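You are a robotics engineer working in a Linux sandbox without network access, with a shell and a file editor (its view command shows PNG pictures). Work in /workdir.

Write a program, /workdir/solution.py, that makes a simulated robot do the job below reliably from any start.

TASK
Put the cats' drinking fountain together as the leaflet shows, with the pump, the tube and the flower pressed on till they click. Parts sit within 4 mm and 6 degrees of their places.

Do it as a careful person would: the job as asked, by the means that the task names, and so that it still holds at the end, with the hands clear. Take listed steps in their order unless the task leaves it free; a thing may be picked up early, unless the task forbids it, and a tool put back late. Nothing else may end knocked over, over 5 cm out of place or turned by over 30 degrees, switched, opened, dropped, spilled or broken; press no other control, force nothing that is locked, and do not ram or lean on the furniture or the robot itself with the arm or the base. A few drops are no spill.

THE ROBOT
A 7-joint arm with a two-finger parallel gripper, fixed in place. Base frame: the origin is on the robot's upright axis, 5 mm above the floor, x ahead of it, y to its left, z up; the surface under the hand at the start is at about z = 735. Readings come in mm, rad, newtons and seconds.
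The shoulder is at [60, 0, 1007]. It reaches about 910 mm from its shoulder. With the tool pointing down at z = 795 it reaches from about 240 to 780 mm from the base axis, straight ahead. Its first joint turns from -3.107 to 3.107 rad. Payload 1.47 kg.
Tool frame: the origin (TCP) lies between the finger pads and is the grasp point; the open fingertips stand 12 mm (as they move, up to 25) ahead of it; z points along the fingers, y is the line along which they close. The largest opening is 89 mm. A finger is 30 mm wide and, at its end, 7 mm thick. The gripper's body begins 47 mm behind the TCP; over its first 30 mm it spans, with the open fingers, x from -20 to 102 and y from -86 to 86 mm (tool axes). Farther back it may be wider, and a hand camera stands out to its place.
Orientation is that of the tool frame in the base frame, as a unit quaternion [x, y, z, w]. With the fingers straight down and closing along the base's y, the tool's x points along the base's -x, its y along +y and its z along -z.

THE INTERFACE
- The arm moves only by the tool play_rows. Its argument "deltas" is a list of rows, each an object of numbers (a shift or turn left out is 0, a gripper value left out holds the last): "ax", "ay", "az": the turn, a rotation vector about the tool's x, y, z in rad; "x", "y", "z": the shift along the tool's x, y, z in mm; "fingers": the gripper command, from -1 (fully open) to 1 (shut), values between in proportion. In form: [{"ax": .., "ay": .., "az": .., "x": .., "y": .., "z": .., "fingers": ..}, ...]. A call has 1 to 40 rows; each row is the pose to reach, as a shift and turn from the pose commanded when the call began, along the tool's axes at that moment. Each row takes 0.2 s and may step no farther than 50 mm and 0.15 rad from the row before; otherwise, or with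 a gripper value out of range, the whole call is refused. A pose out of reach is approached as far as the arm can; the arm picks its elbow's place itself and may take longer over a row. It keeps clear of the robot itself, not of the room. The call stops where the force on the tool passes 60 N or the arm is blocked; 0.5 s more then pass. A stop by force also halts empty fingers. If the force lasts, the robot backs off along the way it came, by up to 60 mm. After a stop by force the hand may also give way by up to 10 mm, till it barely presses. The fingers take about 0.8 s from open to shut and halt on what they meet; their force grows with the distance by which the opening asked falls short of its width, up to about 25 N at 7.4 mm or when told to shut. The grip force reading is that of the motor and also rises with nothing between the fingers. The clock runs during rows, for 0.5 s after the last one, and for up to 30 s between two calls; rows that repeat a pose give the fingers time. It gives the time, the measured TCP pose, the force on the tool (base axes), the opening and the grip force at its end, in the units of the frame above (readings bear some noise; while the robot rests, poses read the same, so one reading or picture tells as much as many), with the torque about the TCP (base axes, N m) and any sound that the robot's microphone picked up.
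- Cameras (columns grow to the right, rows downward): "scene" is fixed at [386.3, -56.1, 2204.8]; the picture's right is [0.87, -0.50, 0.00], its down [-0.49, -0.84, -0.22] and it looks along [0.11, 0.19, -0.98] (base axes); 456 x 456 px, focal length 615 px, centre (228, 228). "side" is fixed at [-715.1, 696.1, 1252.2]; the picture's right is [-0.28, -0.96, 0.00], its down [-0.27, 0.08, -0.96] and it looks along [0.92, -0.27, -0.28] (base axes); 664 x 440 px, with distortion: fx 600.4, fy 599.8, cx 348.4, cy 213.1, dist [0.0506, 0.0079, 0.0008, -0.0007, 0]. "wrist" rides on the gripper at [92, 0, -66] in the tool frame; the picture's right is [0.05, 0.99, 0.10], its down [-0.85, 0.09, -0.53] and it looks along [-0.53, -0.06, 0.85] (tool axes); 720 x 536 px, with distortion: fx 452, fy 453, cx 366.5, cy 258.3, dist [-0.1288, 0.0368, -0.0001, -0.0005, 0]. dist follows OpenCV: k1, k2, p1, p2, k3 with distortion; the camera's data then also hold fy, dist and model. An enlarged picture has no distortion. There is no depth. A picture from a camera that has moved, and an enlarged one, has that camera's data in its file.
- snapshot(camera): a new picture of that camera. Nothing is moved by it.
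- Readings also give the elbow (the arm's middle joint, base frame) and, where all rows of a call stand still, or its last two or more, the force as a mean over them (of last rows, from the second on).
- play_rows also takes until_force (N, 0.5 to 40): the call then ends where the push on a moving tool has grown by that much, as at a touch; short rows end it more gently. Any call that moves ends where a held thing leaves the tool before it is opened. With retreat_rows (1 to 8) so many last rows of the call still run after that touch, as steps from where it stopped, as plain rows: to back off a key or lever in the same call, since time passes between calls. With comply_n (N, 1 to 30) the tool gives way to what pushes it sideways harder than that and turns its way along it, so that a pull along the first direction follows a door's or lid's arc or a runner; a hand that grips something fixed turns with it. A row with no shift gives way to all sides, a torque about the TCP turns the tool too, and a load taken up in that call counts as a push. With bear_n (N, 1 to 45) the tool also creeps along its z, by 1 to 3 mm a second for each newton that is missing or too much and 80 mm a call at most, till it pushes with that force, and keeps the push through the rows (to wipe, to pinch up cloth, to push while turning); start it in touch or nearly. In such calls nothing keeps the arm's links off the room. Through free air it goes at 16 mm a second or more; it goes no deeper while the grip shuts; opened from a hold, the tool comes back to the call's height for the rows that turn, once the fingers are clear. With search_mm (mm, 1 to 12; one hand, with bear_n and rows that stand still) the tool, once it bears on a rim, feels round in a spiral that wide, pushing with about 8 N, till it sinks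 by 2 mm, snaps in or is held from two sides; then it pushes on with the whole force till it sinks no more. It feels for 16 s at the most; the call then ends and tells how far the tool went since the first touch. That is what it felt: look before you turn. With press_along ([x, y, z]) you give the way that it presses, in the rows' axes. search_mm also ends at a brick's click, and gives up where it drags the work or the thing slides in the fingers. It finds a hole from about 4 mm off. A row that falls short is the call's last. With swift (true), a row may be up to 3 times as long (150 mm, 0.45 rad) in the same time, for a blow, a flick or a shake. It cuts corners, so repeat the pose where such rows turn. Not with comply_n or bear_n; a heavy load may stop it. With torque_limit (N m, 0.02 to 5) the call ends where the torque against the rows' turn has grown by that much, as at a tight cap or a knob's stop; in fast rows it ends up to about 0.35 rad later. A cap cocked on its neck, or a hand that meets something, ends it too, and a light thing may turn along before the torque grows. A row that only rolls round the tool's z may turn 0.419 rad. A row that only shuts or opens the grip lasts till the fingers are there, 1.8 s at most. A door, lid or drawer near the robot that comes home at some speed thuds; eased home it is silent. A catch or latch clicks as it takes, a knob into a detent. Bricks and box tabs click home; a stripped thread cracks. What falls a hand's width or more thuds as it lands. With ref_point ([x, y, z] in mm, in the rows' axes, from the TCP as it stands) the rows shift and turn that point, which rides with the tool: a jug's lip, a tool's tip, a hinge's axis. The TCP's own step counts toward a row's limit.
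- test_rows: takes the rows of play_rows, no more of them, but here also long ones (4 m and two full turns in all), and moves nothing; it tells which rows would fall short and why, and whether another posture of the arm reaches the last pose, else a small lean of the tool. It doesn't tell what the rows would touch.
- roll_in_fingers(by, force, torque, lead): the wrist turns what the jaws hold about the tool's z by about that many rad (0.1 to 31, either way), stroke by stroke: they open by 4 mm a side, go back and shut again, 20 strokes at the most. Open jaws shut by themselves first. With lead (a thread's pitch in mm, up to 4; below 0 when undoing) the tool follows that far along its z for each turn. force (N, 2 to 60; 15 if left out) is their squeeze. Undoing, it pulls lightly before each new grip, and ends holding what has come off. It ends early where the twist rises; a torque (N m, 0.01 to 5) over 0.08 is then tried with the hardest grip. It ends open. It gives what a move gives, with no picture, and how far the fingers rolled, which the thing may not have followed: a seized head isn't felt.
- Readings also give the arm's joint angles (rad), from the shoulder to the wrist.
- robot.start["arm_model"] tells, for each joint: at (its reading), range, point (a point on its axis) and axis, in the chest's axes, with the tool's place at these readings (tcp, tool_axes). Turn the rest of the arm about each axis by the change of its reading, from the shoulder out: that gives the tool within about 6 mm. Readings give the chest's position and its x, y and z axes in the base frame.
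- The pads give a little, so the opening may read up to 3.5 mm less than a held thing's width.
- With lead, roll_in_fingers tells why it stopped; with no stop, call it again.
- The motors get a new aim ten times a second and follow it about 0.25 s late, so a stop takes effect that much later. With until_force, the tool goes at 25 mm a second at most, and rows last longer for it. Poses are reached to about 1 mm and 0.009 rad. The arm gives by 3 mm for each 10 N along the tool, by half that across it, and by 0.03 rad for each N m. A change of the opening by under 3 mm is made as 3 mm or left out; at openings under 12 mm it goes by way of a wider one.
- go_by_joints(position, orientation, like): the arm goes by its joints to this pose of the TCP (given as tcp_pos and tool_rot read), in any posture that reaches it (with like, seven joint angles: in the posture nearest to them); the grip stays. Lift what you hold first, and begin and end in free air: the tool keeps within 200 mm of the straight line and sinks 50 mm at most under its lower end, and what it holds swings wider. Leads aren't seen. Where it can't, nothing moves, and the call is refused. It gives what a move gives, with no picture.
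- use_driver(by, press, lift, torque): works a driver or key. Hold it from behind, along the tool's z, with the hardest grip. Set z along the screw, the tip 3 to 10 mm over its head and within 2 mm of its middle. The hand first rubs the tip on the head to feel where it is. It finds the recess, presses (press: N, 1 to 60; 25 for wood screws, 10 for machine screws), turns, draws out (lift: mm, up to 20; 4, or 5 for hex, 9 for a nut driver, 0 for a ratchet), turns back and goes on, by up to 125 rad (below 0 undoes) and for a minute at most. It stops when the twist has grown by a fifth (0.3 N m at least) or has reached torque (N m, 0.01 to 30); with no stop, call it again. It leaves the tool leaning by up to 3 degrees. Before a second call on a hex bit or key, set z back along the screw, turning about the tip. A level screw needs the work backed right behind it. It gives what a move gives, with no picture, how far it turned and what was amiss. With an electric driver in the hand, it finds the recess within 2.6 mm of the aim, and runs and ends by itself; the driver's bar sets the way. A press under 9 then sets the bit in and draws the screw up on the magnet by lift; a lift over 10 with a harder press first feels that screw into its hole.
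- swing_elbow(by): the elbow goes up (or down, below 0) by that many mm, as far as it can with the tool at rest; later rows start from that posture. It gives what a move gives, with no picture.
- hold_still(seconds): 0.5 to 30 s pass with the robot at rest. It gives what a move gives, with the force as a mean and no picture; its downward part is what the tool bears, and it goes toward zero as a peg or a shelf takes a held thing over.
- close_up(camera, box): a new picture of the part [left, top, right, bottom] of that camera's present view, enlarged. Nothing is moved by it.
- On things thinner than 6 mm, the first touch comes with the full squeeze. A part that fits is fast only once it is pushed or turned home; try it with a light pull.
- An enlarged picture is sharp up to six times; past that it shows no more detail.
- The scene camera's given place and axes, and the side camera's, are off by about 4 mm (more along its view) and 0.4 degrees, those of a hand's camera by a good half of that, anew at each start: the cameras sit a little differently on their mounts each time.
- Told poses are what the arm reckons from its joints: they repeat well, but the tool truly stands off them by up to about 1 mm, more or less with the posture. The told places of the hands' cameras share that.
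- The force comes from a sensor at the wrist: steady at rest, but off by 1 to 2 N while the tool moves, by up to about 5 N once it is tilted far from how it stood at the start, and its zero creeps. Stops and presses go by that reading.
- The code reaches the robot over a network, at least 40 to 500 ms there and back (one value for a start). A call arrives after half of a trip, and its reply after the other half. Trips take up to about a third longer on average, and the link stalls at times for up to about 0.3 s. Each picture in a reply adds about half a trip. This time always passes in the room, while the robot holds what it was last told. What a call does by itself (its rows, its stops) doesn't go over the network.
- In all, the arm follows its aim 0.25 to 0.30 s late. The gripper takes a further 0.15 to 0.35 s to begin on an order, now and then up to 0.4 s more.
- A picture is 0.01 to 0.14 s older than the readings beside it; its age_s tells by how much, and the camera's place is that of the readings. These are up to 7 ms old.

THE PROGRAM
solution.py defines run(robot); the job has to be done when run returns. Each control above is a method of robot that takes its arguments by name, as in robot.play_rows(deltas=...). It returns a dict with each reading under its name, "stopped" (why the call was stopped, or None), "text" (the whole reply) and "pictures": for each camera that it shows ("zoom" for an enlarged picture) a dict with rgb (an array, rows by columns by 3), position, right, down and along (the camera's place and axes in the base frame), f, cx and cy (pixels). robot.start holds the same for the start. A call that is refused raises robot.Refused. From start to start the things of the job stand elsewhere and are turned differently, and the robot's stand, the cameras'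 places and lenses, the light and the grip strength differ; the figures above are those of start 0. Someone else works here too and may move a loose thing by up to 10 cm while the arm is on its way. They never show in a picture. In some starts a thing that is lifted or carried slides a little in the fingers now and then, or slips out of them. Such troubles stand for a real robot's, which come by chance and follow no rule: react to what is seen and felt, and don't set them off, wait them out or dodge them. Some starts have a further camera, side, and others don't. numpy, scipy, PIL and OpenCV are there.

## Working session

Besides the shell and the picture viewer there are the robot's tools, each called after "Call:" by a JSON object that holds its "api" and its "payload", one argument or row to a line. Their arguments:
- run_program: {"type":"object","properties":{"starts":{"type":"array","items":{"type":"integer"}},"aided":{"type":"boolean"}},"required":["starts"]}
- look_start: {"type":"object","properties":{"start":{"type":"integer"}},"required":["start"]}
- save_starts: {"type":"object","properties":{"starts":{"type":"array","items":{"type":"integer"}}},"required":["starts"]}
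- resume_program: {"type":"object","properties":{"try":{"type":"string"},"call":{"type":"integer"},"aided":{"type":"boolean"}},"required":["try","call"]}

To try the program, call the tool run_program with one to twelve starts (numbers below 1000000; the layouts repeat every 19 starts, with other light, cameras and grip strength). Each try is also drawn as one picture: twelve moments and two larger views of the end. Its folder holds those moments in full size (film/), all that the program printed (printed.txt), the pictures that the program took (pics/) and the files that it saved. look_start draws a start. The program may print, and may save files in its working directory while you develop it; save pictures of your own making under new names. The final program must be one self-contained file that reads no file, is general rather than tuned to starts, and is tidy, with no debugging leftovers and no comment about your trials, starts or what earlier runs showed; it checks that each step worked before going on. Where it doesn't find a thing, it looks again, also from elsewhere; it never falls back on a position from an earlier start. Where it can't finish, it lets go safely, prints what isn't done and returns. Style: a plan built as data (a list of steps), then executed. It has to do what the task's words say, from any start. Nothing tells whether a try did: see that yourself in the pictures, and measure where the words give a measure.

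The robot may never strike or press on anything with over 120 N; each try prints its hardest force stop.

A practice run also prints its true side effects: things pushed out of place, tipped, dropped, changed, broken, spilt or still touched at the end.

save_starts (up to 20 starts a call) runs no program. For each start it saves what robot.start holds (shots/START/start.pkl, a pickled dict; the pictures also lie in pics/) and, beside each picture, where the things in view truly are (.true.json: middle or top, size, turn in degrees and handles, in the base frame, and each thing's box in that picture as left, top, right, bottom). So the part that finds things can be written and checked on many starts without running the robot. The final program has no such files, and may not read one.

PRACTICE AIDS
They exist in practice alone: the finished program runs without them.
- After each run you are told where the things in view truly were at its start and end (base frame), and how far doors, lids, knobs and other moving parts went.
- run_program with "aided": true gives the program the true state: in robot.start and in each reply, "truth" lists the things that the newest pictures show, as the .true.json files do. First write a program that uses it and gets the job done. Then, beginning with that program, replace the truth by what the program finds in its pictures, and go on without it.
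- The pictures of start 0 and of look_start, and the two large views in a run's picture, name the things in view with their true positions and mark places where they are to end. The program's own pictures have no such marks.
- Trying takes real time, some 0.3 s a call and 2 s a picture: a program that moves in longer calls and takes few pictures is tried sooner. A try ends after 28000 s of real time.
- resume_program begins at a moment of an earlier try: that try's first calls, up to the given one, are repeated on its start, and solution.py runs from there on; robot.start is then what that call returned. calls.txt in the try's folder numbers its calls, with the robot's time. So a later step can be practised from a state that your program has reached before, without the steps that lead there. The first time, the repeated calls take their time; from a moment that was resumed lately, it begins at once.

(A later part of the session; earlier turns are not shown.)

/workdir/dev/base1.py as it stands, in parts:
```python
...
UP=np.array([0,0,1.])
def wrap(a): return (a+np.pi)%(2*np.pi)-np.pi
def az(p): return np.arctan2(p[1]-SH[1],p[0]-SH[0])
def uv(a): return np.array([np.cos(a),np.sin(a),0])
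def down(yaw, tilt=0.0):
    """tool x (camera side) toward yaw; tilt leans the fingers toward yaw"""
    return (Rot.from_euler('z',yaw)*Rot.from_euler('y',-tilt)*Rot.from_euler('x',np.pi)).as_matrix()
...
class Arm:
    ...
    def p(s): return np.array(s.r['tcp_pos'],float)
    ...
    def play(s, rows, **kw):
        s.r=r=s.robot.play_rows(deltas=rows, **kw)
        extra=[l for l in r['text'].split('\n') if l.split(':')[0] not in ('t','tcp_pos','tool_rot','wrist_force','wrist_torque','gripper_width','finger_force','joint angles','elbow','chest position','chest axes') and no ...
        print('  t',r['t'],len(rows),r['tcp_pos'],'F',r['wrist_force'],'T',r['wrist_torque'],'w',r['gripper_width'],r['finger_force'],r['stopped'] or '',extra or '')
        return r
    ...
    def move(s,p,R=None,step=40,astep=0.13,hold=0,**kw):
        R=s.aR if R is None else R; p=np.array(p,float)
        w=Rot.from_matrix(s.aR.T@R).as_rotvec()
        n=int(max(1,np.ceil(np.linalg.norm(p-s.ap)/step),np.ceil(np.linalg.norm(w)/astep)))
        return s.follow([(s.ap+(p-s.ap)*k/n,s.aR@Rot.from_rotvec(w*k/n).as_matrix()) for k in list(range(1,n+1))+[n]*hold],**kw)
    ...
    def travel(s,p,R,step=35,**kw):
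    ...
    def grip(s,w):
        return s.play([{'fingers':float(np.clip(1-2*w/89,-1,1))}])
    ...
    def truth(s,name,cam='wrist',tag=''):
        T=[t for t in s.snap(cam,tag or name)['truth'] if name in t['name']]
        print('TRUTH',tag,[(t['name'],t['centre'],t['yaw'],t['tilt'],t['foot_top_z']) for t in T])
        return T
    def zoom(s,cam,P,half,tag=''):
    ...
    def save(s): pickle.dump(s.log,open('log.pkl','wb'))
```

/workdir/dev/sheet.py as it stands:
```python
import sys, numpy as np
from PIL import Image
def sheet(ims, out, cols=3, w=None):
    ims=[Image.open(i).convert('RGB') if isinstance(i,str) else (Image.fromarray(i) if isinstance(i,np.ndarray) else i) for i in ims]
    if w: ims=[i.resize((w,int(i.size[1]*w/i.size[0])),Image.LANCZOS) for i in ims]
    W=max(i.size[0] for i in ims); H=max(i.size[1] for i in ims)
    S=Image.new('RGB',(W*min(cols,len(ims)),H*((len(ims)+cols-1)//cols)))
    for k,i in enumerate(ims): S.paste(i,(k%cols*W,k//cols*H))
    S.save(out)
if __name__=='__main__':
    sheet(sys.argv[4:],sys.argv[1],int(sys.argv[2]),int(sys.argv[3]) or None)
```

```bash
cd /workdir; cat runs/004_start12/printed.txt; python3 dev/sheet.py pics/a.png 4 400 $(ls runs/004_start12/pics/*wrist.png | tail -n +2)
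```

```text
  t 6.4 29 [384.2, 183.1, 929.9] F [0.0, -0.2, 0.1] T [0.03, 0.0, 0.0] w 88.8 0.1  
     q [-0.503, -0.489, 0.937, 2.423, 0.445, 1.07, -0.361] err [ 0.2  0.1 -0.1]
  t 7.3 1 [384.0, 183.1, 935.2] F [-0.2, -0.3, 0.2] T [0.04, -0.02, 0.0] w 88.8 0.0  
    [0.  0.1 0.2] [-0.001  0.002  0.003]
  t 8.2 1 [384.1, 183.5, 929.9] F [0.1, -0.3, -0.1] T [0.04, 0.02, 0.0] w 88.8 0.0  
    [ 0.1  0.5 -0.1] [-0.001  0.002  0.003]
  t 9.0 1 [384.0, 183.3, 931.0] F [-0.1, -0.2, 0.0] T [0.03, -0.01, 0.0] w 88.8 0.0  
    [0.  0.3 0. ] [-0.001  0.002  0.003]
  t 9.9 1 [384.3, 183.5, 929.8] F [-0.1, -0.1, 0.3] T [0.02, -0.01, 0.01] w 88.8 0.1  
    [ 0.3  0.5 -0.2] [-0.001  0.002  0.003]
  t 10.7 1 [384.2, 183.4, 929.9] F [0.0, -0.2, 0.2] T [0.04, 0.0, 0.0] w 88.8 0.0  
    [ 0.2  0.4 -0.4] [-0.001  0.002  0.003]
  t 11.6 1 [384.2, 183.4, 929.9] F [0.0, -0.2, 0.1] T [0.03, 0.01, 0.0] w 88.8 0.1  
    [ 0.2  0.4 -0.1] [-0.001  0.002  0.003]
  t 12.5 1 [384.2, 183.4, 929.9] F [0.0, -0.2, 0.2] T [0.03, 0.0, 0.01] w 88.8 0.1  
    [ 0.2  0.4 -0.1] [-0.001  0.002  0.003]
  t 13.3 1 [384.2, 183.4, 929.9] F [-0.1, -0.1, 0.2] T [0.02, -0.01, 0.0] w 88.8 0.0  
    [ 0.2  0.4 -0.1] [-0.001  0.002  0.003]
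  t 14.2 1 [383.6, 182.5, 950.1] F [0.0, -0.2, -0.1] T [0.04, 0.01, 0.0] w 88.8 0.1  
    [-0.4 -0.5  0.1] [-0.001  0.002  0.003]
  t 15.1 1 [383.7, 182.8, 930.1] F [0.1, -0.4, 0.0] T [0.05, 0.02, 0.01] w 88.8 0.0  
    [-0.3 -0.2  0.1] [-0.003  0.003  0.003]
  t 17.1 7 [383.7, 184.0, 830.3] F [-0.2, -0.4, 0.5] T [0.04, -0.03, 0.01] w 62.1 0.1  
     q [-0.438, -0.145, 0.97, 2.574, 0.19, 0.658, -1.044] err [-0.3  1.   0.3]
TRUTH  [('fountain pump', [384.0, 183.0, 752.0], -119.0, 0, [730.0, 774.0])]
  t 20.6 2 [384.1, 182.8, 763.1] F [0.0, -0.2, -0.1] T [0.02, 0.0, 0.01] w 62.1 0.0  
  t 22.6 1 [383.9, 182.9, 763.4] F [-0.1, 0.0, 0.4] T [0.01, 0.04, 0.01] w 44.0 27.8  
TRUTH  [('fountain pump', [384.0, 183.0, 752.0], -119.0, 0, [730.0, 774.0])]
  t 24.2 3 [383.6, 183.1, 880.7] F [0.1, -0.1, -0.5] T [0.02, 0.01, 0.0] w 44.0 27.3  
  t 26.7 9 [607.1, 156.3, 880.4] F [0.0, -0.1, -0.2] T [0.02, -0.01, 0.0] w 44.0 27.8  
     q [-0.37, 0.543, 0.778, 1.735, -0.436, 1.045, 0.284] err [0.1 0.3 0.4]
TRUTH  [('fountain pump', [607.0, 156.0, 868.0], 176.0, 0, [846.0, 891.0])]
  t 27.9 2 [606.6, 156.5, 805.7] F [-0.1, 0.2, 0.4] T [-0.02, -0.01, 0.0] w 44.0 27.6  
TRUTH  [('fountain pump', [606.0, 156.0, 794.0], 176.0, 0, [771.0, 816.0])]
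  t 32.4 23 [606.7, 156.0, 773.0] F [0.1, -0.2, 0.2] T [0.03, 0.0, 0.0] w 44.0 27.4 stopped in row 18: the force on the tool changed by as much as was asked; the commanded pose now lies on the row's line, as far along as the tool got ["stopped in row 18: the force on the tool changed by as much as was asked; the commanded pose now lies on the row's line, as far along as the tool got"]
TRUTH  [('fountain pump', [607.0, 156.0, 762.0], 176.0, 0, [739.0, 784.0])]
  t 34.9 4 [607.3, 156.1, 771.7] F [0.0, 0.1, 0.6] T [0.02, 0.01, 0.01] w 44.0 28.2 stopped in row 4: it sank and bears again, or is held from two sides; the commanded pose is now the measured one ['the tool went since the first touch: [-0.3, -0.1, -0.8]', 'heard: snap', 'stopped in row 4: it sank and bears again, or is held from two sides; the commanded pose is now the measured one']
TRUTH  [('fountain pump', [607.0, 156.0, 760.0], 176.0, 0, [738.0, 783.0])]
dict_keys(['stopped', 'text', 't', 'tcp_pos', 'tool_rot', 'wrist_force', 'mean force', 'wrist_torque', 'gripper_width', 'finger_force', 'joint angles', 'elbow', "joints allow a turn about the tool's z of", 'the tool went since the first touch', 'chest position', 'chest axes', 'heard', 'stopped in row 4', 'truth', 'pictures'])
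  t 36.3 1 [607.4, 156.1, 771.7] F [-0.1, -0.2, 0.3] T [0.03, -0.01, 0.01] w 57.6 0.1  
  t 37.6 3 [607.1, 155.7, 879.9] F [0.0, -0.6, 0.1] T [0.09, 0.0, 0.0] w 57.6 0.0  
TRUTH  [('fountain pump', [607.0, 156.0, 760.0], 176.0, 0, [738.0, 783.0])]
TRUTH  [('fountain bowl', [607.0, 156.0, 769.0], -53.0, 0, [730.0, 809.0])]
  t 39.7 5 [448.2, 142.0, 879.7] F [0.2, -0.1, 0.1] T [0.01, 0.03, 0.01] w 71.5 0.1  
     q [-0.639, -0.115, 0.981, 2.382, 0.129, 0.827, -0.101] err [ 0.2  0.  -0.3]
  t 40.8 2 [448.2, 143.1, 800.1] F [-0.1, -0.3, -0.2] T [0.05, -0.02, 0.0] w 71.5 0.0  
  t 43.0 1 [448.7, 142.1, 761.4] F [0.2, -0.4, 0.3] T [0.06, 0.02, 0.0] w 71.5 0.1  
  t 44.6 1 [448.5, 142.1, 761.8] F [0.0, -0.1, 0.7] T [0.0, -0.01, 0.0] w 55.2 1.8  
TRUTH  [('sponge sleeve', [448.0, 142.0, 742.0], 59.0, 0, [730.0, 754.0])]
  t 46.2 1 [448.8, 142.1, 762.4] F [-0.7, -0.7, 4.8] T [0.03, 0.02, 0.02] w 46.7 13.5  
TRUTH  [('sponge sleeve', [448.0, 142.0, 742.0], 58.0, 0, [730.0, 754.0])]
  t 47.9 1 [448.9, 142.4, 761.5] F [0.1, 0.1, -0.1] T [-0.02, 0.01, 0.0] w 56.3 1.1  
  t 49.1 3 [448.0, 141.8, 879.4] F [-0.3, -0.2, -0.3] T [0.03, -0.03, 0.0] w 56.3 1.2  
  t 50.9 5 [607.7, 156.5, 879.1] F [-0.1, -0.1, -0.4] T [0.02, -0.01, 0.0] w 56.3 1.8  
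     q [-0.426, 0.581, 0.857, 1.728, -0.496, 1.063, 0.319] err [ 0.7  0.5 -0.9]
TRUTH  [('sponge sleeve', [608.0, 156.0, 860.0], 54.0, 0, [848.0, 872.0])]
  t 52.1 2 [606.8, 157.0, 815.0] F [-0.1, -0.3, 0.2] T [0.04, -0.01, 0.0] w 56.3 1.5  
TRUTH  [('sponge sleeve', [607.0, 157.0, 795.0], 54.0, 0, [783.0, 807.0])]
  t 57.3 28 [607.4, 156.5, 776.4] F [0.0, -0.3, 0.5] T [0.03, 0.01, 0.0] w 57.9 10.2 stopped in row 22: the force on the tool changed by as much as was asked; the commanded pose now lies on the row's line, as far along as the tool got ["stopped in row 22: the force on the tool changed by as much as was asked; the commanded pose now lies on the row's line, as far along as the tool got"]
TRUTH  [('sponge sleeve', [608.0, 157.0, 757.0], 54.0, 1, [744.0, 769.0])]
  t 74.8 4 [606.1, 156.2, 770.6] F [-2.2, -0.9, 9.2] T [-0.25, 0.12, -0.04] w 57.6 9.0  ['the tool went since the first touch: [-1.3, -0.6, -5.6]']
TRUTH  [('sponge sleeve', [606.0, 156.0, 756.0], 49.0, 0, [744.0, 768.0])]
  t 76.6 1 [606.1, 156.0, 770.5] F [0.2, 0.0, 0.2] T [0.01, 0.03, 0.0] w 70.1 0.1  
  t 77.9 3 [605.5, 154.9, 875.6] F [-0.1, -0.4, -0.1] T [0.05, -0.01, 0.02] w 70.1 0.1  
TRUTH  [('sponge sleeve', [606.0, 155.0, 756.0], 49.0, 0, [744.0, 768.0])]
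TRUTH  [('fountain bowl', [605.0, 155.0, 769.0], -53.0, 0, [730.0, 809.0])]
```

View /workdir/pics/a.png

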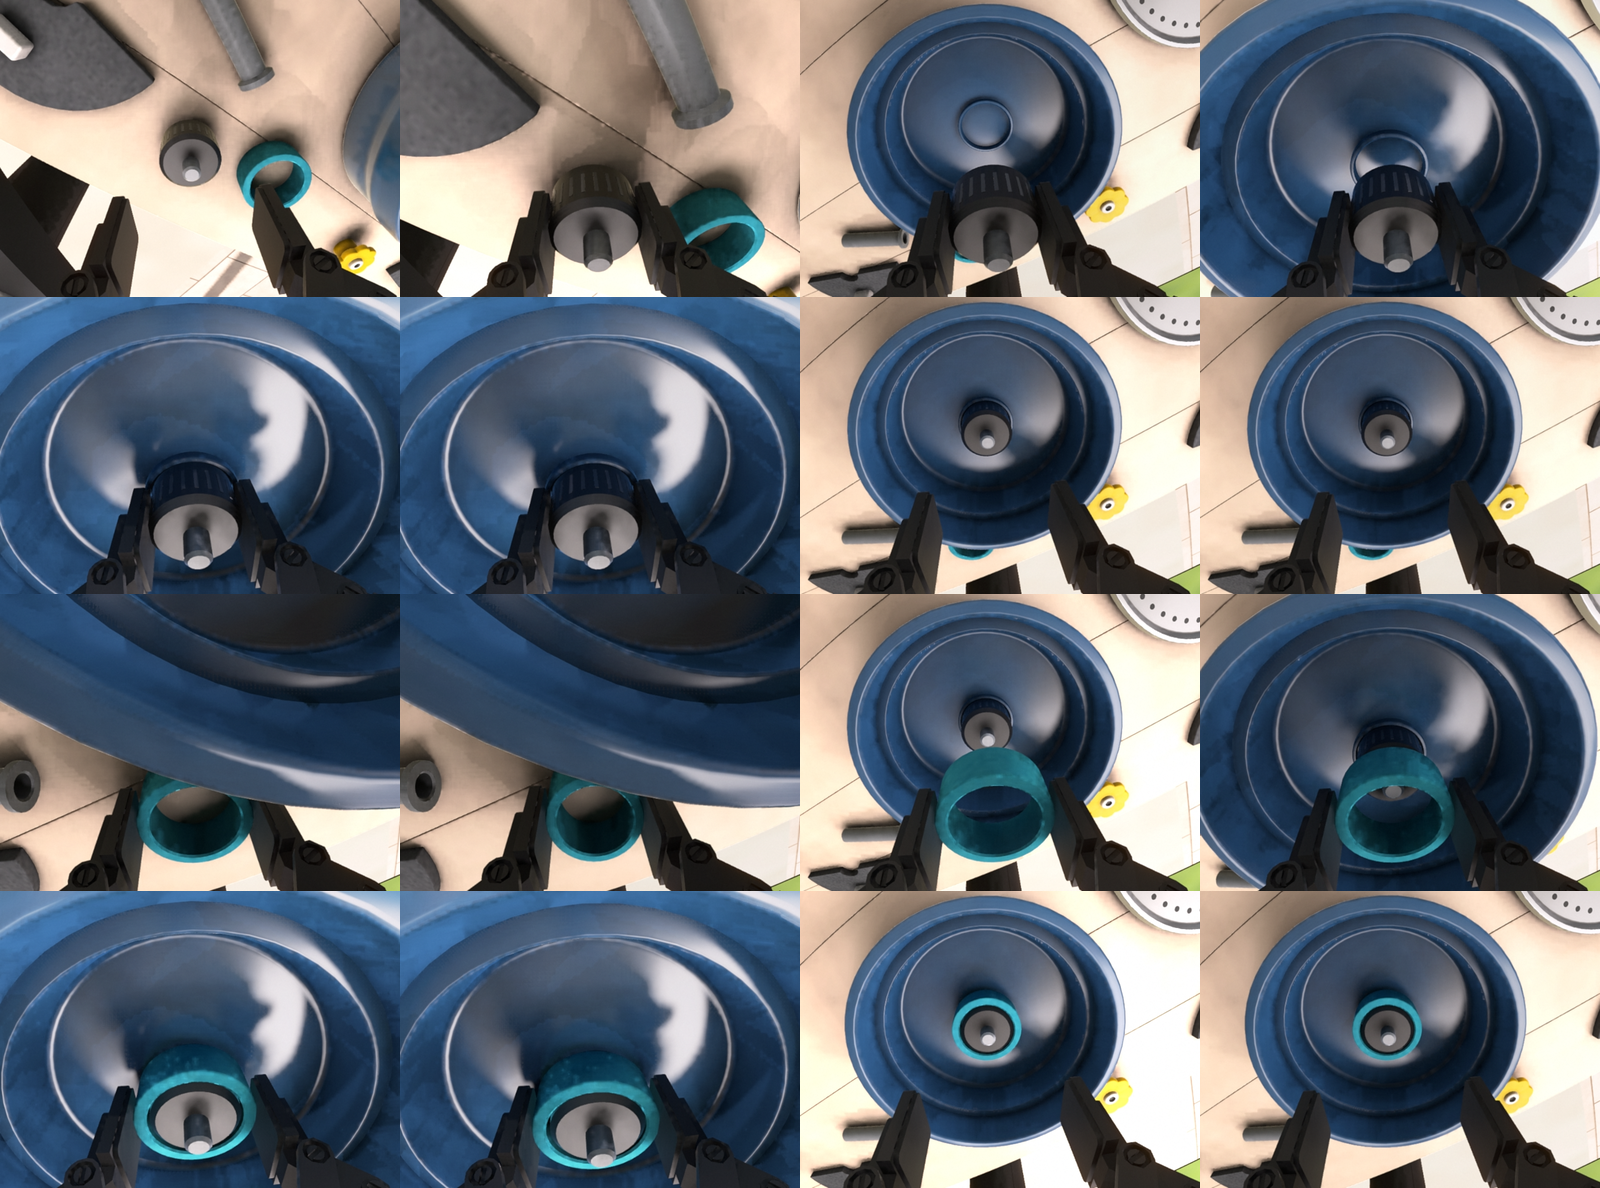

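```bash
cd /workdir; tail -2 runs/004_start12/calls.txt; sed -i "s/and not l.startswith('mean force')/and not l.startswith('mean force') and not l.startswith('stopped')/; s/r\['stopped'\] or '',/(r['stopped'] or '')[:90],/" dev/base1.py; cat dev/base1.py - > solution.py <<'E'
def run(robot):
    a=Arm(robot)
    Z=730; s=1.007; B=np.array([605.4,155.2])
    def at(c,h): return np.array([c[0],c[1],Z+h])
    c=np.array([427,266,0]); f=np.radians(109-180); be=np.radians(55)
    R=down(f,be)
    corner=at(c-uv(f)*25,1.5); P=corner-R@[-15,0,25]
    a.travel(P+UP*150,R,fingers=40); a.truth('tube')
    a.move(P+UP*25); a.move(P,until_force=5,step=3); a.truth('tube'); a.grip(0); a.truth('tube')
    ax=-(uv(f)*np.cos(.046)+UP*np.sin(.046)); foot=at(c,10.9)-ax*43
    axT=a.R.T@ax; footT=a.R.T@(foot-a.p); print(axT,footT)
    a.move(P+UP*170); a.truth('tube')
    al=np.arctan2(-axT[0],-axT[2])
    R=down(az(B)-1.9,-al)
    a.travel(at(B,130)-R@footT,R); a.truth('tube')
    a.move(at(B,60)-R@footT); a.truth('tube'); a.zoom('side',at(B,100),150)
    a.move(at(B,30)-R@footT,step=2,until_force=4); a.truth('tube')
    a.move(a.ap,hold=3,bear_n=30,search_mm=4,press_along=list(map(float,R.T@-UP))); a.truth('tube'); a.zoom('side',at(B,100),150)
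    a.grip(40); a.move(a.ap+UP*80); a.truth('tube')
    c=[345,494]
    a.travel(at(c,190),down(az(c)),fingers=50); a.truth('basket')
    R=down(np.radians(28))
    a.travel(at(c,70),R); a.move(at(c,8+25),until_force=5); a.grip(0); a.truth('basket')
    a.move(at(c,180)); a.travel(at(B,180),down(az(B))); a.truth('basket')
    a.move(at(B,165)); a.move(at(B,60),step=2,until_force=4); a.truth('basket')
    if a.p[2]>Z+100:
        a.move(a.ap,hold=3,bear_n=8,search_mm=4); a.truth('basket')
        a.move(at(B,60),step=2,until_force=6); a.truth('basket')
    a.grip(50); a.move(at(B,180)); a.truth('basket'); a.zoom('wrist',at(B,60),100)
    a.save()
E
```

```text
49 78.0 s snapshot
50 78.1 s snapshot
```

Call:
{"api": "resume_program", "payload": {
  "try": "004_start12",
  "call": 50,
  "aided": true
}}

```text
start 12: the program ran to its end; ended at 150 s after 40 calls; force stops 0; side effects: none; picture: runs/005_start12/film.png
truly, at the start (base frame, mm): fountain bowl middle [607.0, 156.0, 769.0], turned -53.0 degrees; sponge sleeve middle [448.0, 142.0, 742.0], turned 59.0 degrees; filter basket middle [345.0, 494.0, 744.0], turned 28.0 degrees; charcoal filter middle [297.0, 292.0, 743.0], turned 119.0 degrees; charcoal filter middle [705.0, -142.0, 743.0], turned -58.0 degrees; drinking dish middle [818.0, 19.0, 746.0], turned 16.0 degrees; fountain pump middle [384.0, 183.0, 752.0], turned -119.0 degrees; riser tube middle [427.0, 266.0, 741.0], turned 109.0 degrees; flower spout middle [542.0, -3.0, 744.0], turned -61.0 degrees
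truly, at the end (base frame, mm): fountain bowl middle [606.0, 155.0, 769.0], turned -52.0 degrees; sponge sleeve middle [606.0, 155.0, 756.0], turned 49.0 degrees; filter basket middle [606.0, 154.0, 791.0], turned 16.0 degrees; charcoal filter middle [297.0, 292.0, 743.0], turned 119.0 degrees; charcoal filter middle [705.0, -142.0, 743.0], turned -58.0 degrees; drinking dish middle [818.0, 19.0, 746.0], turned 16.0 degrees; fountain pump middle [606.0, 155.0, 760.0], turned 178.0 degrees; riser tube middle [606.0, 155.0, 813.0], turned -90.0 degrees; flower spout middle [542.0, -3.0, 744.0], turned -61.0 degrees; leaflet middle [828.0, 385.0, 858.0], turned -32.0 degrees
0.0] T [0.02, 0.01, 0.03] w 18.4 27.8  
TRUTH  [('riser tube', [606.0, 155.0, 831.0], -93.0, 1, [788.0, 875.0])]
  t 97.9 15 [605.7, 137.3, 849.5] F [0.0, -0.4, 0.7] T [0.06, 0.03, 0.03] w 18.4 27.8 stopped in row 12: the force on the tool changed by as much as was asked; the commanded po 
TRUTH  [('riser tube', [606.0, 155.0, 813.0], -93.0, 1, [770.0, 856.0])]
  t 115.3 4 [607.2, 136.7, 848.9] F [-3.6, 4.1, 7.7] T [0.48, 0.29, 0.1] w 17.9 28.3  ['the tool went since the first touch: [1.3, -0.5, -0.5]']
TRUTH  [('riser tube', [607.0, 155.0, 813.0], -90.0, 1, [770.0, 856.0])]
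  t 117.3 1 [607.2, 136.8, 848.9] F [0.3, -0.4, 0.0] T [0.04, 0.04, 0.04] w 39.7 0.1  
  t 118.4 2 [608.1, 132.0, 925.5] F [0.2, -0.4, 0.2] T [0.03, 0.03, 0.04] w 39.7 0.1  
TRUTH  [('riser tube', [606.0, 155.0, 813.0], -91.0, 0, [770.0, 855.0])]
  t 123.7 22 [345.3, 494.0, 921.2] F [0.3, -0.4, 0.3] T [0.06, 0.05, 0.01] w 49.6 0.1  
     q [0.377, 0.497, 0.815, 1.681, -0.393, 1.131, 0.253] err [0.3 0.  1.2]
TRUTH  [('filter basket', [345.0, 494.0, 744.0], 28.0, 0, [730.0, 758.0])]
  t 125.5 5 [344.2, 494.6, 801.4] F [-0.2, -0.2, 0.0] T [0.04, -0.02, 0.01] w 49.6 0.2  
     q [0.504, 0.637, 0.627, 1.796, -0.475, 0.857, 0.862] err [-0.8  0.6  1.4]
  t 127.6 1 [344.7, 494.4, 764.1] F [-0.1, -0.2, 0.2] T [0.04, -0.02, 0.01] w 49.6 0.1  
  t 129.4 1 [344.9, 494.5, 764.1] F [0.1, -0.1, -0.1] T [0.03, 0.01, 0.02] w 30.1 28.1  
TRUTH  [('filter basket', [345.0, 494.0, 744.0], 28.0, 0, [730.0, 758.0])]
  t 131.1 4 [344.5, 493.7, 911.4] F [0.3, 0.0, -1.0] T [0.01, 0.03, 0.0] w 30.1 27.9  
  t 135.1 13 [605.8, 157.2, 910.4] F [0.3, -0.4, -0.8] T [0.07, 0.04, 0.01] w 30.1 27.8  
     q [-0.147, 0.417, 0.499, 1.716, -0.218, 1.061, 0.145] err [0.4 2.  0.4]
TRUTH  [('filter basket', [606.0, 157.0, 890.0], 16.0, 0, [875.0, 905.0])]
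  t 137.1 1 [605.7, 153.7, 893.8] F [0.4, -0.4, -0.7] T [0.06, 0.06, 0.01] w 30.1 27.9  
  t 145.7 40 [606.3, 154.7, 814.6] F [0.1, -0.4, -0.9] T [0.06, 0.01, 0.0] w 30.1 27.3  
  t 147.4 13 [606.1, 154.5, 810.3] F [0.2, -0.5, 0.7] T [-0.02, 0.0, -0.03] w 30.1 28.2 stopped in row 5: the force on the tool changed by as much as was asked; the commanded pos 
TRUTH  [('filter basket', [606.0, 154.0, 791.0], 16.0, 0, [776.0, 805.0])]
  t 148.8 1 [606.0, 154.5, 810.3] F [0.3, -0.2, 0.1] T [0.03, 0.05, 0.01] w 50.4 0.0  
  t 150.1 3 [604.8, 154.5, 910.5] F [0.2, -0.5, -0.3] T [0.08, 0.04, 0.0] w 50.4 0.0  
TRUTH  [('filter basket', [606.0, 154.0, 791.0], 16.0, 0, [776.0, 805.0])]
```

```bash
cd /workdir; d=$(ls -d runs/* | tail -1); head -22 $d/printed.txt; python3 -c "
import pickle,sys
sys.path.insert(0,'dev')
from sheet import sheet
L=pickle.load(open('$d/log.pkl','rb'))
sheet([l['pic']['rgb'] for l in L if l['cam']!='side'],'pics/a.png',5,380)"
```

```text
  t 82.1 16 [416.1, 301.6, 906.8] F [-0.2, -0.4, -0.1] T [0.03, -0.03, 0.03] w 40.0 0.0  
     q [0.682, 0.576, 0.463, 1.646, -0.833, 1.806, 2.592] err [ 1.105  0.734 -1.327]
TRUTH  [('riser tube', [427.0, 266.0, 741.0], 109.0, 93, [726.0, 755.0])]
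  t 83.7 4 [415.9, 302.0, 781.9] F [-0.1, 0.0, 0.1] T [0.03, -0.01, 0.02] w 40.0 0.1  
  t 86.2 9 [416.2, 301.5, 756.8] F [-0.5, 0.1, 0.0] T [0.0, -0.05, 0.05] w 40.0 0.1  
TRUTH  [('riser tube', [427.0, 266.0, 741.0], 109.0, 93, [726.0, 755.0])]
  t 87.8 1 [416.5, 301.7, 757.3] F [0.5, 0.4, 1.7] T [0.01, -0.09, 0.05] w 18.4 27.5  
TRUTH  [('riser tube', [428.0, 266.0, 741.0], 107.0, 93, [727.0, 756.0])]
[-0.608  0.004 -0.794] [33.892  1.288 74.034]
  t 89.7 5 [415.2, 301.7, 927.0] F [-0.5, -0.4, -0.4] T [0.01, -0.05, 0.05] w 18.4 28.3  
TRUTH  [('riser tube', [427.0, 267.0, 911.0], 104.0, 93, [896.0, 925.0])]
  t 93.2 13 [605.5, 137.5, 939.4] F [0.1, -0.7, -0.4] T [0.1, 0.02, 0.02] w 18.4 27.4  
     q [-0.417, 0.332, 0.501, 1.862, 0.592, 0.993, 1.353] err [-0.246  0.439  0.013]
TRUTH  [('riser tube', [606.0, 154.0, 903.0], -93.0, 1, [860.0, 946.0])]
  t 94.4 2 [605.9, 137.3, 868.8] F [0.1, -0.3, 0.0] T [0.02, 0.01, 0.03] w 18.4 27.8  
TRUTH  [('riser tube', [606.0, 155.0, 831.0], -93.0, 1, [788.0, 875.0])]
  t 97.9 15 [605.7, 137.3, 849.5] F [0.0, -0.4, 0.7] T [0.06, 0.03, 0.03] w 18.4 27.8 stopped in row 12: the force on the tool changed by as much as was asked; the commanded po 
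TRUTH  [('riser tube', [606.0, 155.0, 813.0], -93.0, 1, [770.0, 856.0])]
  t 115.3 4 [607.2, 136.7, 848.9] F [-3.6, 4.1, 7.7] T [0.48, 0.29, 0.1] w 17.9 28.3  ['the tool went since the first touch: [1.3, -0.5, -0.5]']
TRUTH  [('riser tube', [607.0, 155.0, 813.0], -90.0, 1, [770.0, 856.0])]
  t 117.3 1 [607.2, 136.8, 848.9] F [0.3, -0.4, 0.0] T [0.04, 0.04, 0.04] w 39.7 0.1  
  t 118.4 2 [608.1, 132.0, 925.5] F [0.2, -0.4, 0.2] T [0.03, 0.03, 0.04] w 39.7 0.1  
```

View /workdir/pics/a.png

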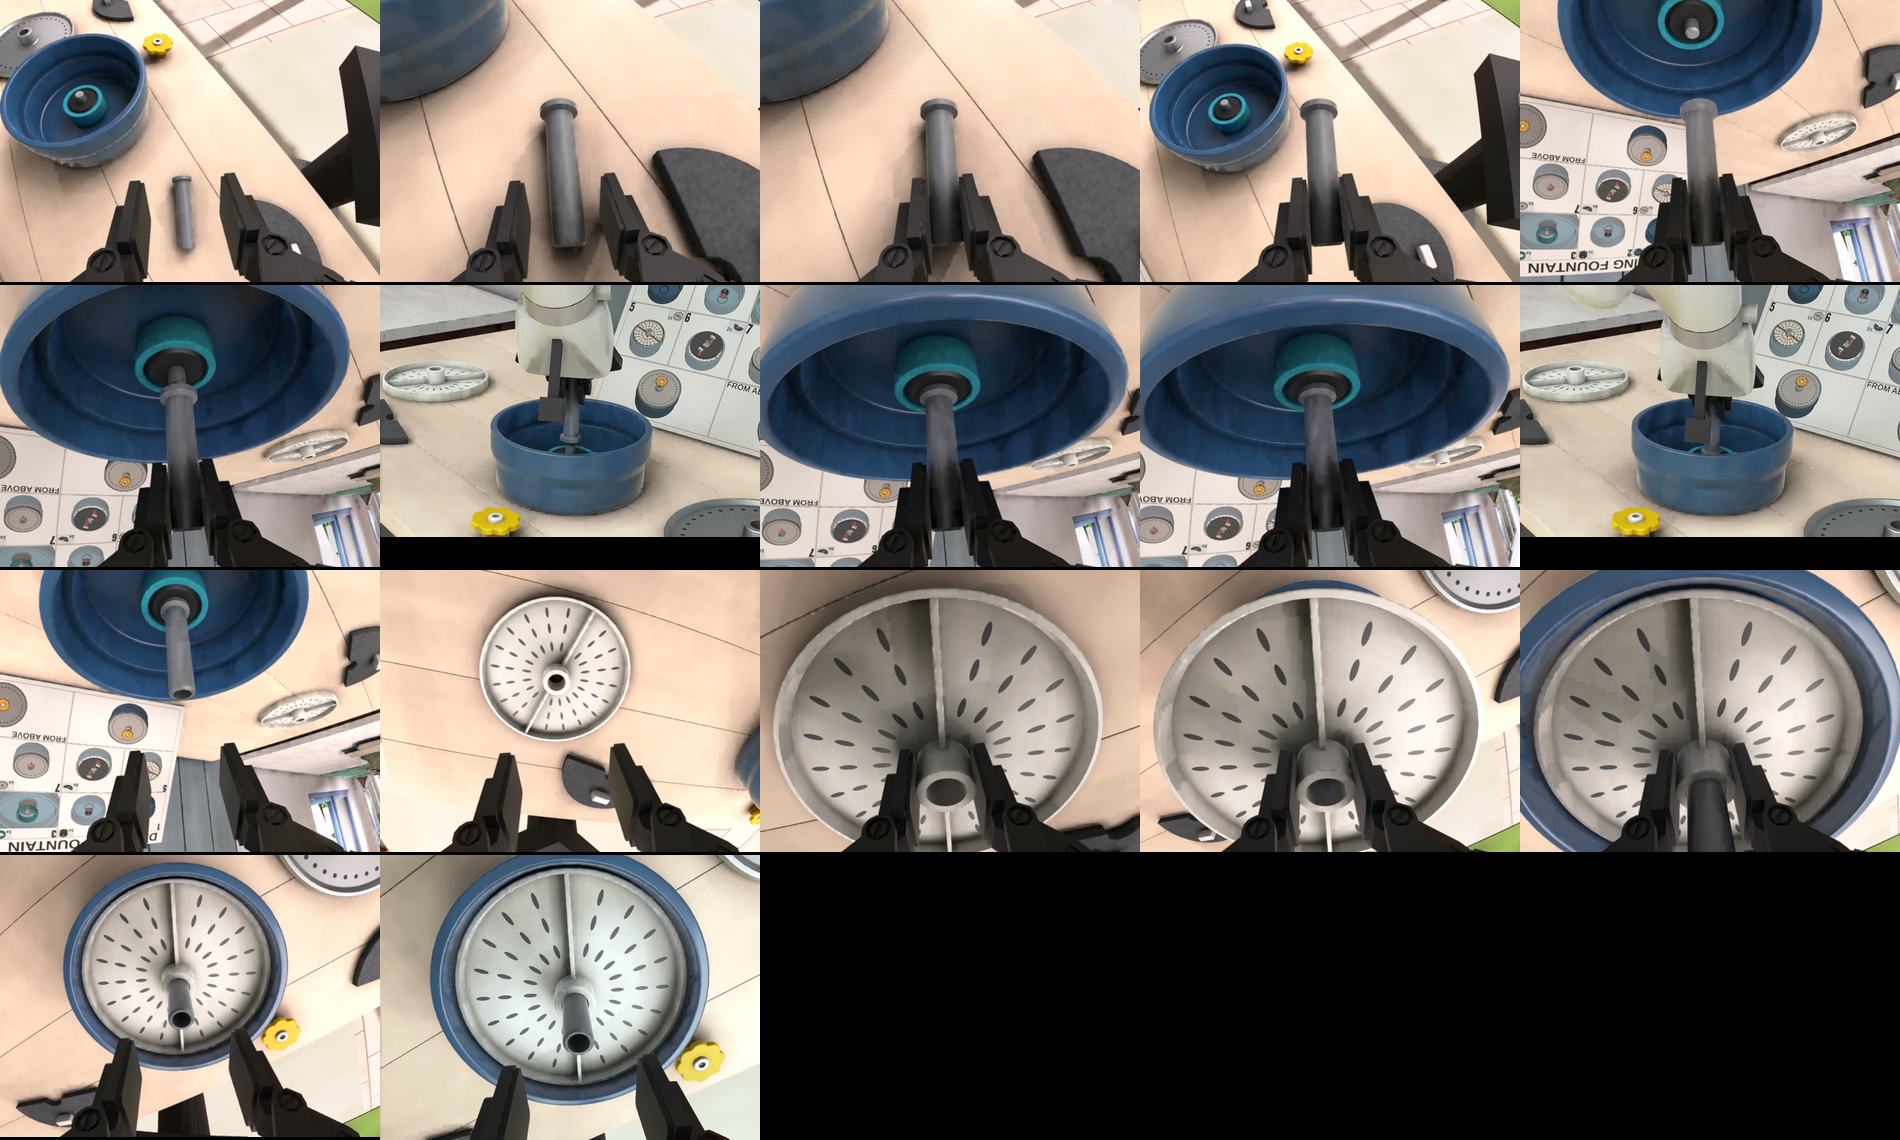

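```bash
cd /workdir; sed -n 64,72p runs/005_start12/calls.txt; cat dev/base1.py - > solution.py <<'E'
def run(robot):
    a=Arm(robot)
    Z=730; s=1.007; B=np.array([605.8,154.8])
    def at(c,h): return np.array([c[0],c[1],Z+h])
    def settle(p,R=None):
        a.move(p,R)
        for k in range(3):
            if np.linalg.norm(a.p-p)<0.5: break
            a.ap=a.p; a.move(p)
    def press():
        p=a.ap.copy()
        for k in range(1,18):
            r=a.move(p-UP*k)
            if 'heard' in r or r['wrist_force'][2]>48: break
    a.grip(0); settle(at(B,160)); a.truth('tube'); a.move(at(B,140),step=1.5,until_force=3); press(); a.truth('tube')
    a.move(at(B,190))
    for c,yaw in (([297,292,0],119),([705,-142,0],-58)):
        y=np.radians(yaw); n=uv(y+np.pi/2); O=np.array(c)-n*(83.3-40.3)
        a.travel(at(c,190),down(az(c)),fingers=36); a.truth('filter'); a.zoom('wrist',at(c,10),100)
        k=0 if abs(wrap(y-az(c)))<np.pi/2 else np.pi
        tab=O+n*45
        a.travel(at(tab,70),down(y+k)); a.move(at(tab,12+25),until_force=5); a.truth('charcoal'); a.grip(0); T=a.truth('charcoal')
        t=min(T,key=lambda t:np.linalg.norm(np.array(t['centre'])-a.p)); y=np.radians(t['yaw'])
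        O=np.array(t['centre'])-uv(y+np.pi/2)*43; OT=a.R.T@(at(O,0)-a.p); print(OT)
        a.move(at(tab,190)); 
        g=np.radians(16+(0 if yaw==119 else 180))
        R=down(g+k)
        if abs(wrap(g+k-az(B)))>2.5: print('bad yaw')
        a.travel(at(B,150)-R@OT,R); settle(at(B,85)+uv(g+np.pi/2)*0.3-R@OT); a.truth('charcoal')
        a.move(at(B,40)-R@OT,step=2,until_force=3); a.truth('charcoal'); a.truth('basket')
        a.grip(24); a.move(a.ap+UP*110); a.truth('charcoal')
    c=np.array([818,19]); R=down(az(c),0.25)
    P=at(c,13)-R@[0,0,25]
    a.travel(P+UP*130,R,fingers=50); a.truth('dish'); settle(P+UP*35); a.move(P,step=3,until_force=5); a.grip(0); a.truth('dish')
    OT=a.R.T@(at(c,0)-a.p); Rg=a.R
    a.move(P+UP*140); a.truth('dish'); a.travel(at(B,140)-R@OT,R); settle(at(B,132)-R@OT); a.truth('dish')
    a.move(at(B,60)-R@OT,step=2,until_force=4); a.truth('dish')
    a.grip(50); a.move(a.ap+UP*90); a.truth('dish')
    c=np.array([542,-3]); a.travel(at(c,190),down(az(c)),fingers=70); settle(at(c,70)); a.move(at(c,10+22),until_force=5); a.grip(0); a.truth('flower')
    a.move(at(c,180)); a.travel(at(B,180),down(az(B))); settle(at(B,165)); a.truth('flower')
    a.move(at(B,130),step=2,until_force=3); a.truth('flower'); press(); a.truth('flower')
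    a.grip(70); a.move(a.ap+UP*90); a.truth('')
    a.save()
E
```

```text
64 94.7 s snapshot
65 94.9 s close_up
66 97.9 s play_rows
67 98.0 s snapshot
68 115.3 s play_rows
69 115.4 s snapshot
70 115.6 s close_up
71 117.3 s play_rows
72 118.4 s play_rows
```

Call:
{"api": "resume_program", "payload": {
  "try": "005_start12",
  "call": 90,
  "aided": true
}}

```text
start 12: the program ran to its end; ended at 269 s after 96 calls; force stops 0; side effects: none; picture: runs/006_start12/film.png
truly, at the start (base frame, mm): fountain bowl middle [607.0, 156.0, 769.0], turned -53.0 degrees; sponge sleeve middle [448.0, 142.0, 742.0], turned 59.0 degrees; filter basket middle [345.0, 494.0, 744.0], turned 28.0 degrees; charcoal filter middle [297.0, 292.0, 743.0], turned 119.0 degrees; charcoal filter middle [705.0, -142.0, 743.0], turned -58.0 degrees; drinking dish middle [818.0, 19.0, 746.0], turned 16.0 degrees; fountain pump middle [384.0, 183.0, 752.0], turned -119.0 degrees; riser tube middle [427.0, 266.0, 741.0], turned 109.0 degrees; flower spout middle [542.0, -3.0, 744.0], turned -61.0 degrees
truly, at the end (base frame, mm): fountain bowl middle [606.0, 155.0, 769.0], turned -52.0 degrees; sponge sleeve middle [606.0, 155.0, 756.0], turned 49.0 degrees; filter basket middle [606.0, 155.0, 791.0], turned 16.0 degrees; charcoal filter middle [594.0, 196.0, 794.0], turned 17.0 degrees; charcoal filter middle [618.0, 113.0, 794.0], turned -164.0 degrees; drinking dish middle [607.0, 154.0, 819.0], turned 16.0 degrees; fountain pump middle [606.0, 155.0, 760.0], turned 178.0 degrees; riser tube middle [606.0, 155.0, 811.0], turned -90.0 degrees; flower spout middle [606.0, 155.0, 856.0], turned -44.0 degrees; leaflet middle [828.0, 385.0, 858.0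], turned -32.0 degrees
 [-0.2 -0.9 -0.2]
  t 248.5 3 [541.9, -3.0, 799.6] F [0.8, -0.1, -0.2] T [0.03, 0.11, 0.01] w 69.6 0.0  
  t 250.6 1 [541.7, -3.3, 761.7] F [0.5, -0.2, -0.2] T [0.03, 0.07, 0.01] w 69.6 0.0  
  t 252.6 1 [541.7, -3.3, 761.8] F [0.3, -0.3, -0.2] T [0.04, 0.06, 0.01] w 51.5 28.1  
TRUTH  [('flower spout', [542.0, -3.0, 744.0], -61.0, 0, [730.0, 757.0])]
  t 254.3 4 [541.0, -3.1, 909.5] F [0.1, -0.3, -0.5] T [0.05, 0.02, 0.02] w 51.5 27.7  
  t 256.2 6 [605.3, 154.5, 909.7] F [0.7, -0.7, -0.2] T [0.11, 0.12, 0.01] w 51.5 28.1  
     q [0.019, 0.384, 0.297, 1.724, -0.124, 1.047, 0.077] err [-0.5 -0.3 -0.3]
  t 257.1 1 [605.4, 154.1, 894.4] F [0.5, -0.2, 0.0] T [0.04, 0.07, 0.01] w 51.5 27.7  
  t 258.0 1 [605.9, 155.4, 894.7] F [0.5, -0.3, 0.0] T [0.05, 0.08, 0.01] w 51.5 28.1  
  t 258.9 1 [605.8, 155.2, 896.0] F [0.3, -0.2, 0.0] T [0.04, 0.05, 0.01] w 51.5 27.7  
  t 259.7 1 [605.4, 154.4, 894.4] F [0.6, -0.3, -0.1] T [0.05, 0.08, 0.0] w 51.5 27.9  
TRUTH  [('flower spout', [606.0, 154.0, 876.0], -44.0, 0, [863.0, 890.0])]
  t 263.1 18 [606.3, 154.9, 875.3] F [0.2, -0.2, 0.8] T [-0.01, 0.07, 0.01] w 51.5 27.4 stopped in row 13: the force on the tool changed by as much as was asked; the commanded po 
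TRUTH  [('flower spout', [607.0, 155.0, 857.0], -44.0, 0, [843.0, 871.0])]
  t 264.1 1 [606.0, 154.4, 875.4] F [0.3, 0.5, 2.0] T [0.01, 0.03, 0.01] w 51.5 27.9  
  t 265.0 1 [605.7, 154.5, 875.3] F [0.4, -0.1, 3.5] T [0.02, 0.02, 0.01] w 51.5 27.8  
  t 265.8 1 [606.3, 154.6, 874.1] F [-3.4, -1.6, 8.3] T [-0.02, 0.18, 0.0] w 51.5 28.3  ['heard: snap']
TRUTH  [('flower spout', [607.0, 155.0, 856.0], -44.0, 0, [842.0, 870.0])]
  t 267.9 1 [606.0, 154.4, 874.1] F [0.1, -0.2, 0.0] T [0.04, 0.01, 0.01] w 70.1 0.0  
  t 269.1 3 [606.3, 154.7, 960.0] F [0.6, -0.3, -0.1] T [0.05, 0.08, 0.01] w 70.1 0.1  
TRUTH  [('fountain bowl', [606.0, 155.0, 769.0], -52.0, 0, [730.0, 809.0]), ('sponge sleeve', [606.0, 155.0, 756.0], 49.0, 0, [744.0, 768.0]), ('filter basket', [606.0, 155.0, 791.0], 16.0, 0, [776.0, 805.0]), ('charcoal filter', [594.0, 196.0, 794.0], 17.0, 0, [780.0, 807.0]), ('charcoal filter', [618.0, 113.0, 794.0], -164.0, 0, [780.0, 807.0]), ('drinking dish', [607.0, 154.0, 819.0], 16.0, 0, [803.0, 835.0]), ('fountain pump', [606.0, 155.0, 760.0], 178.0, 0, [738.0, 783.0]), ('riser tube', [606.0, 155.0, 811.0], -90.0, 0, [769.0, 854.0]), ('flower spout', [606.0, 155.0, 856.0], -44.0, 0, [842.0, 869.0]), ('leaflet', [828.0, 385.0, 858.0], -32.0, 0, [730.0, 985.0])]
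```

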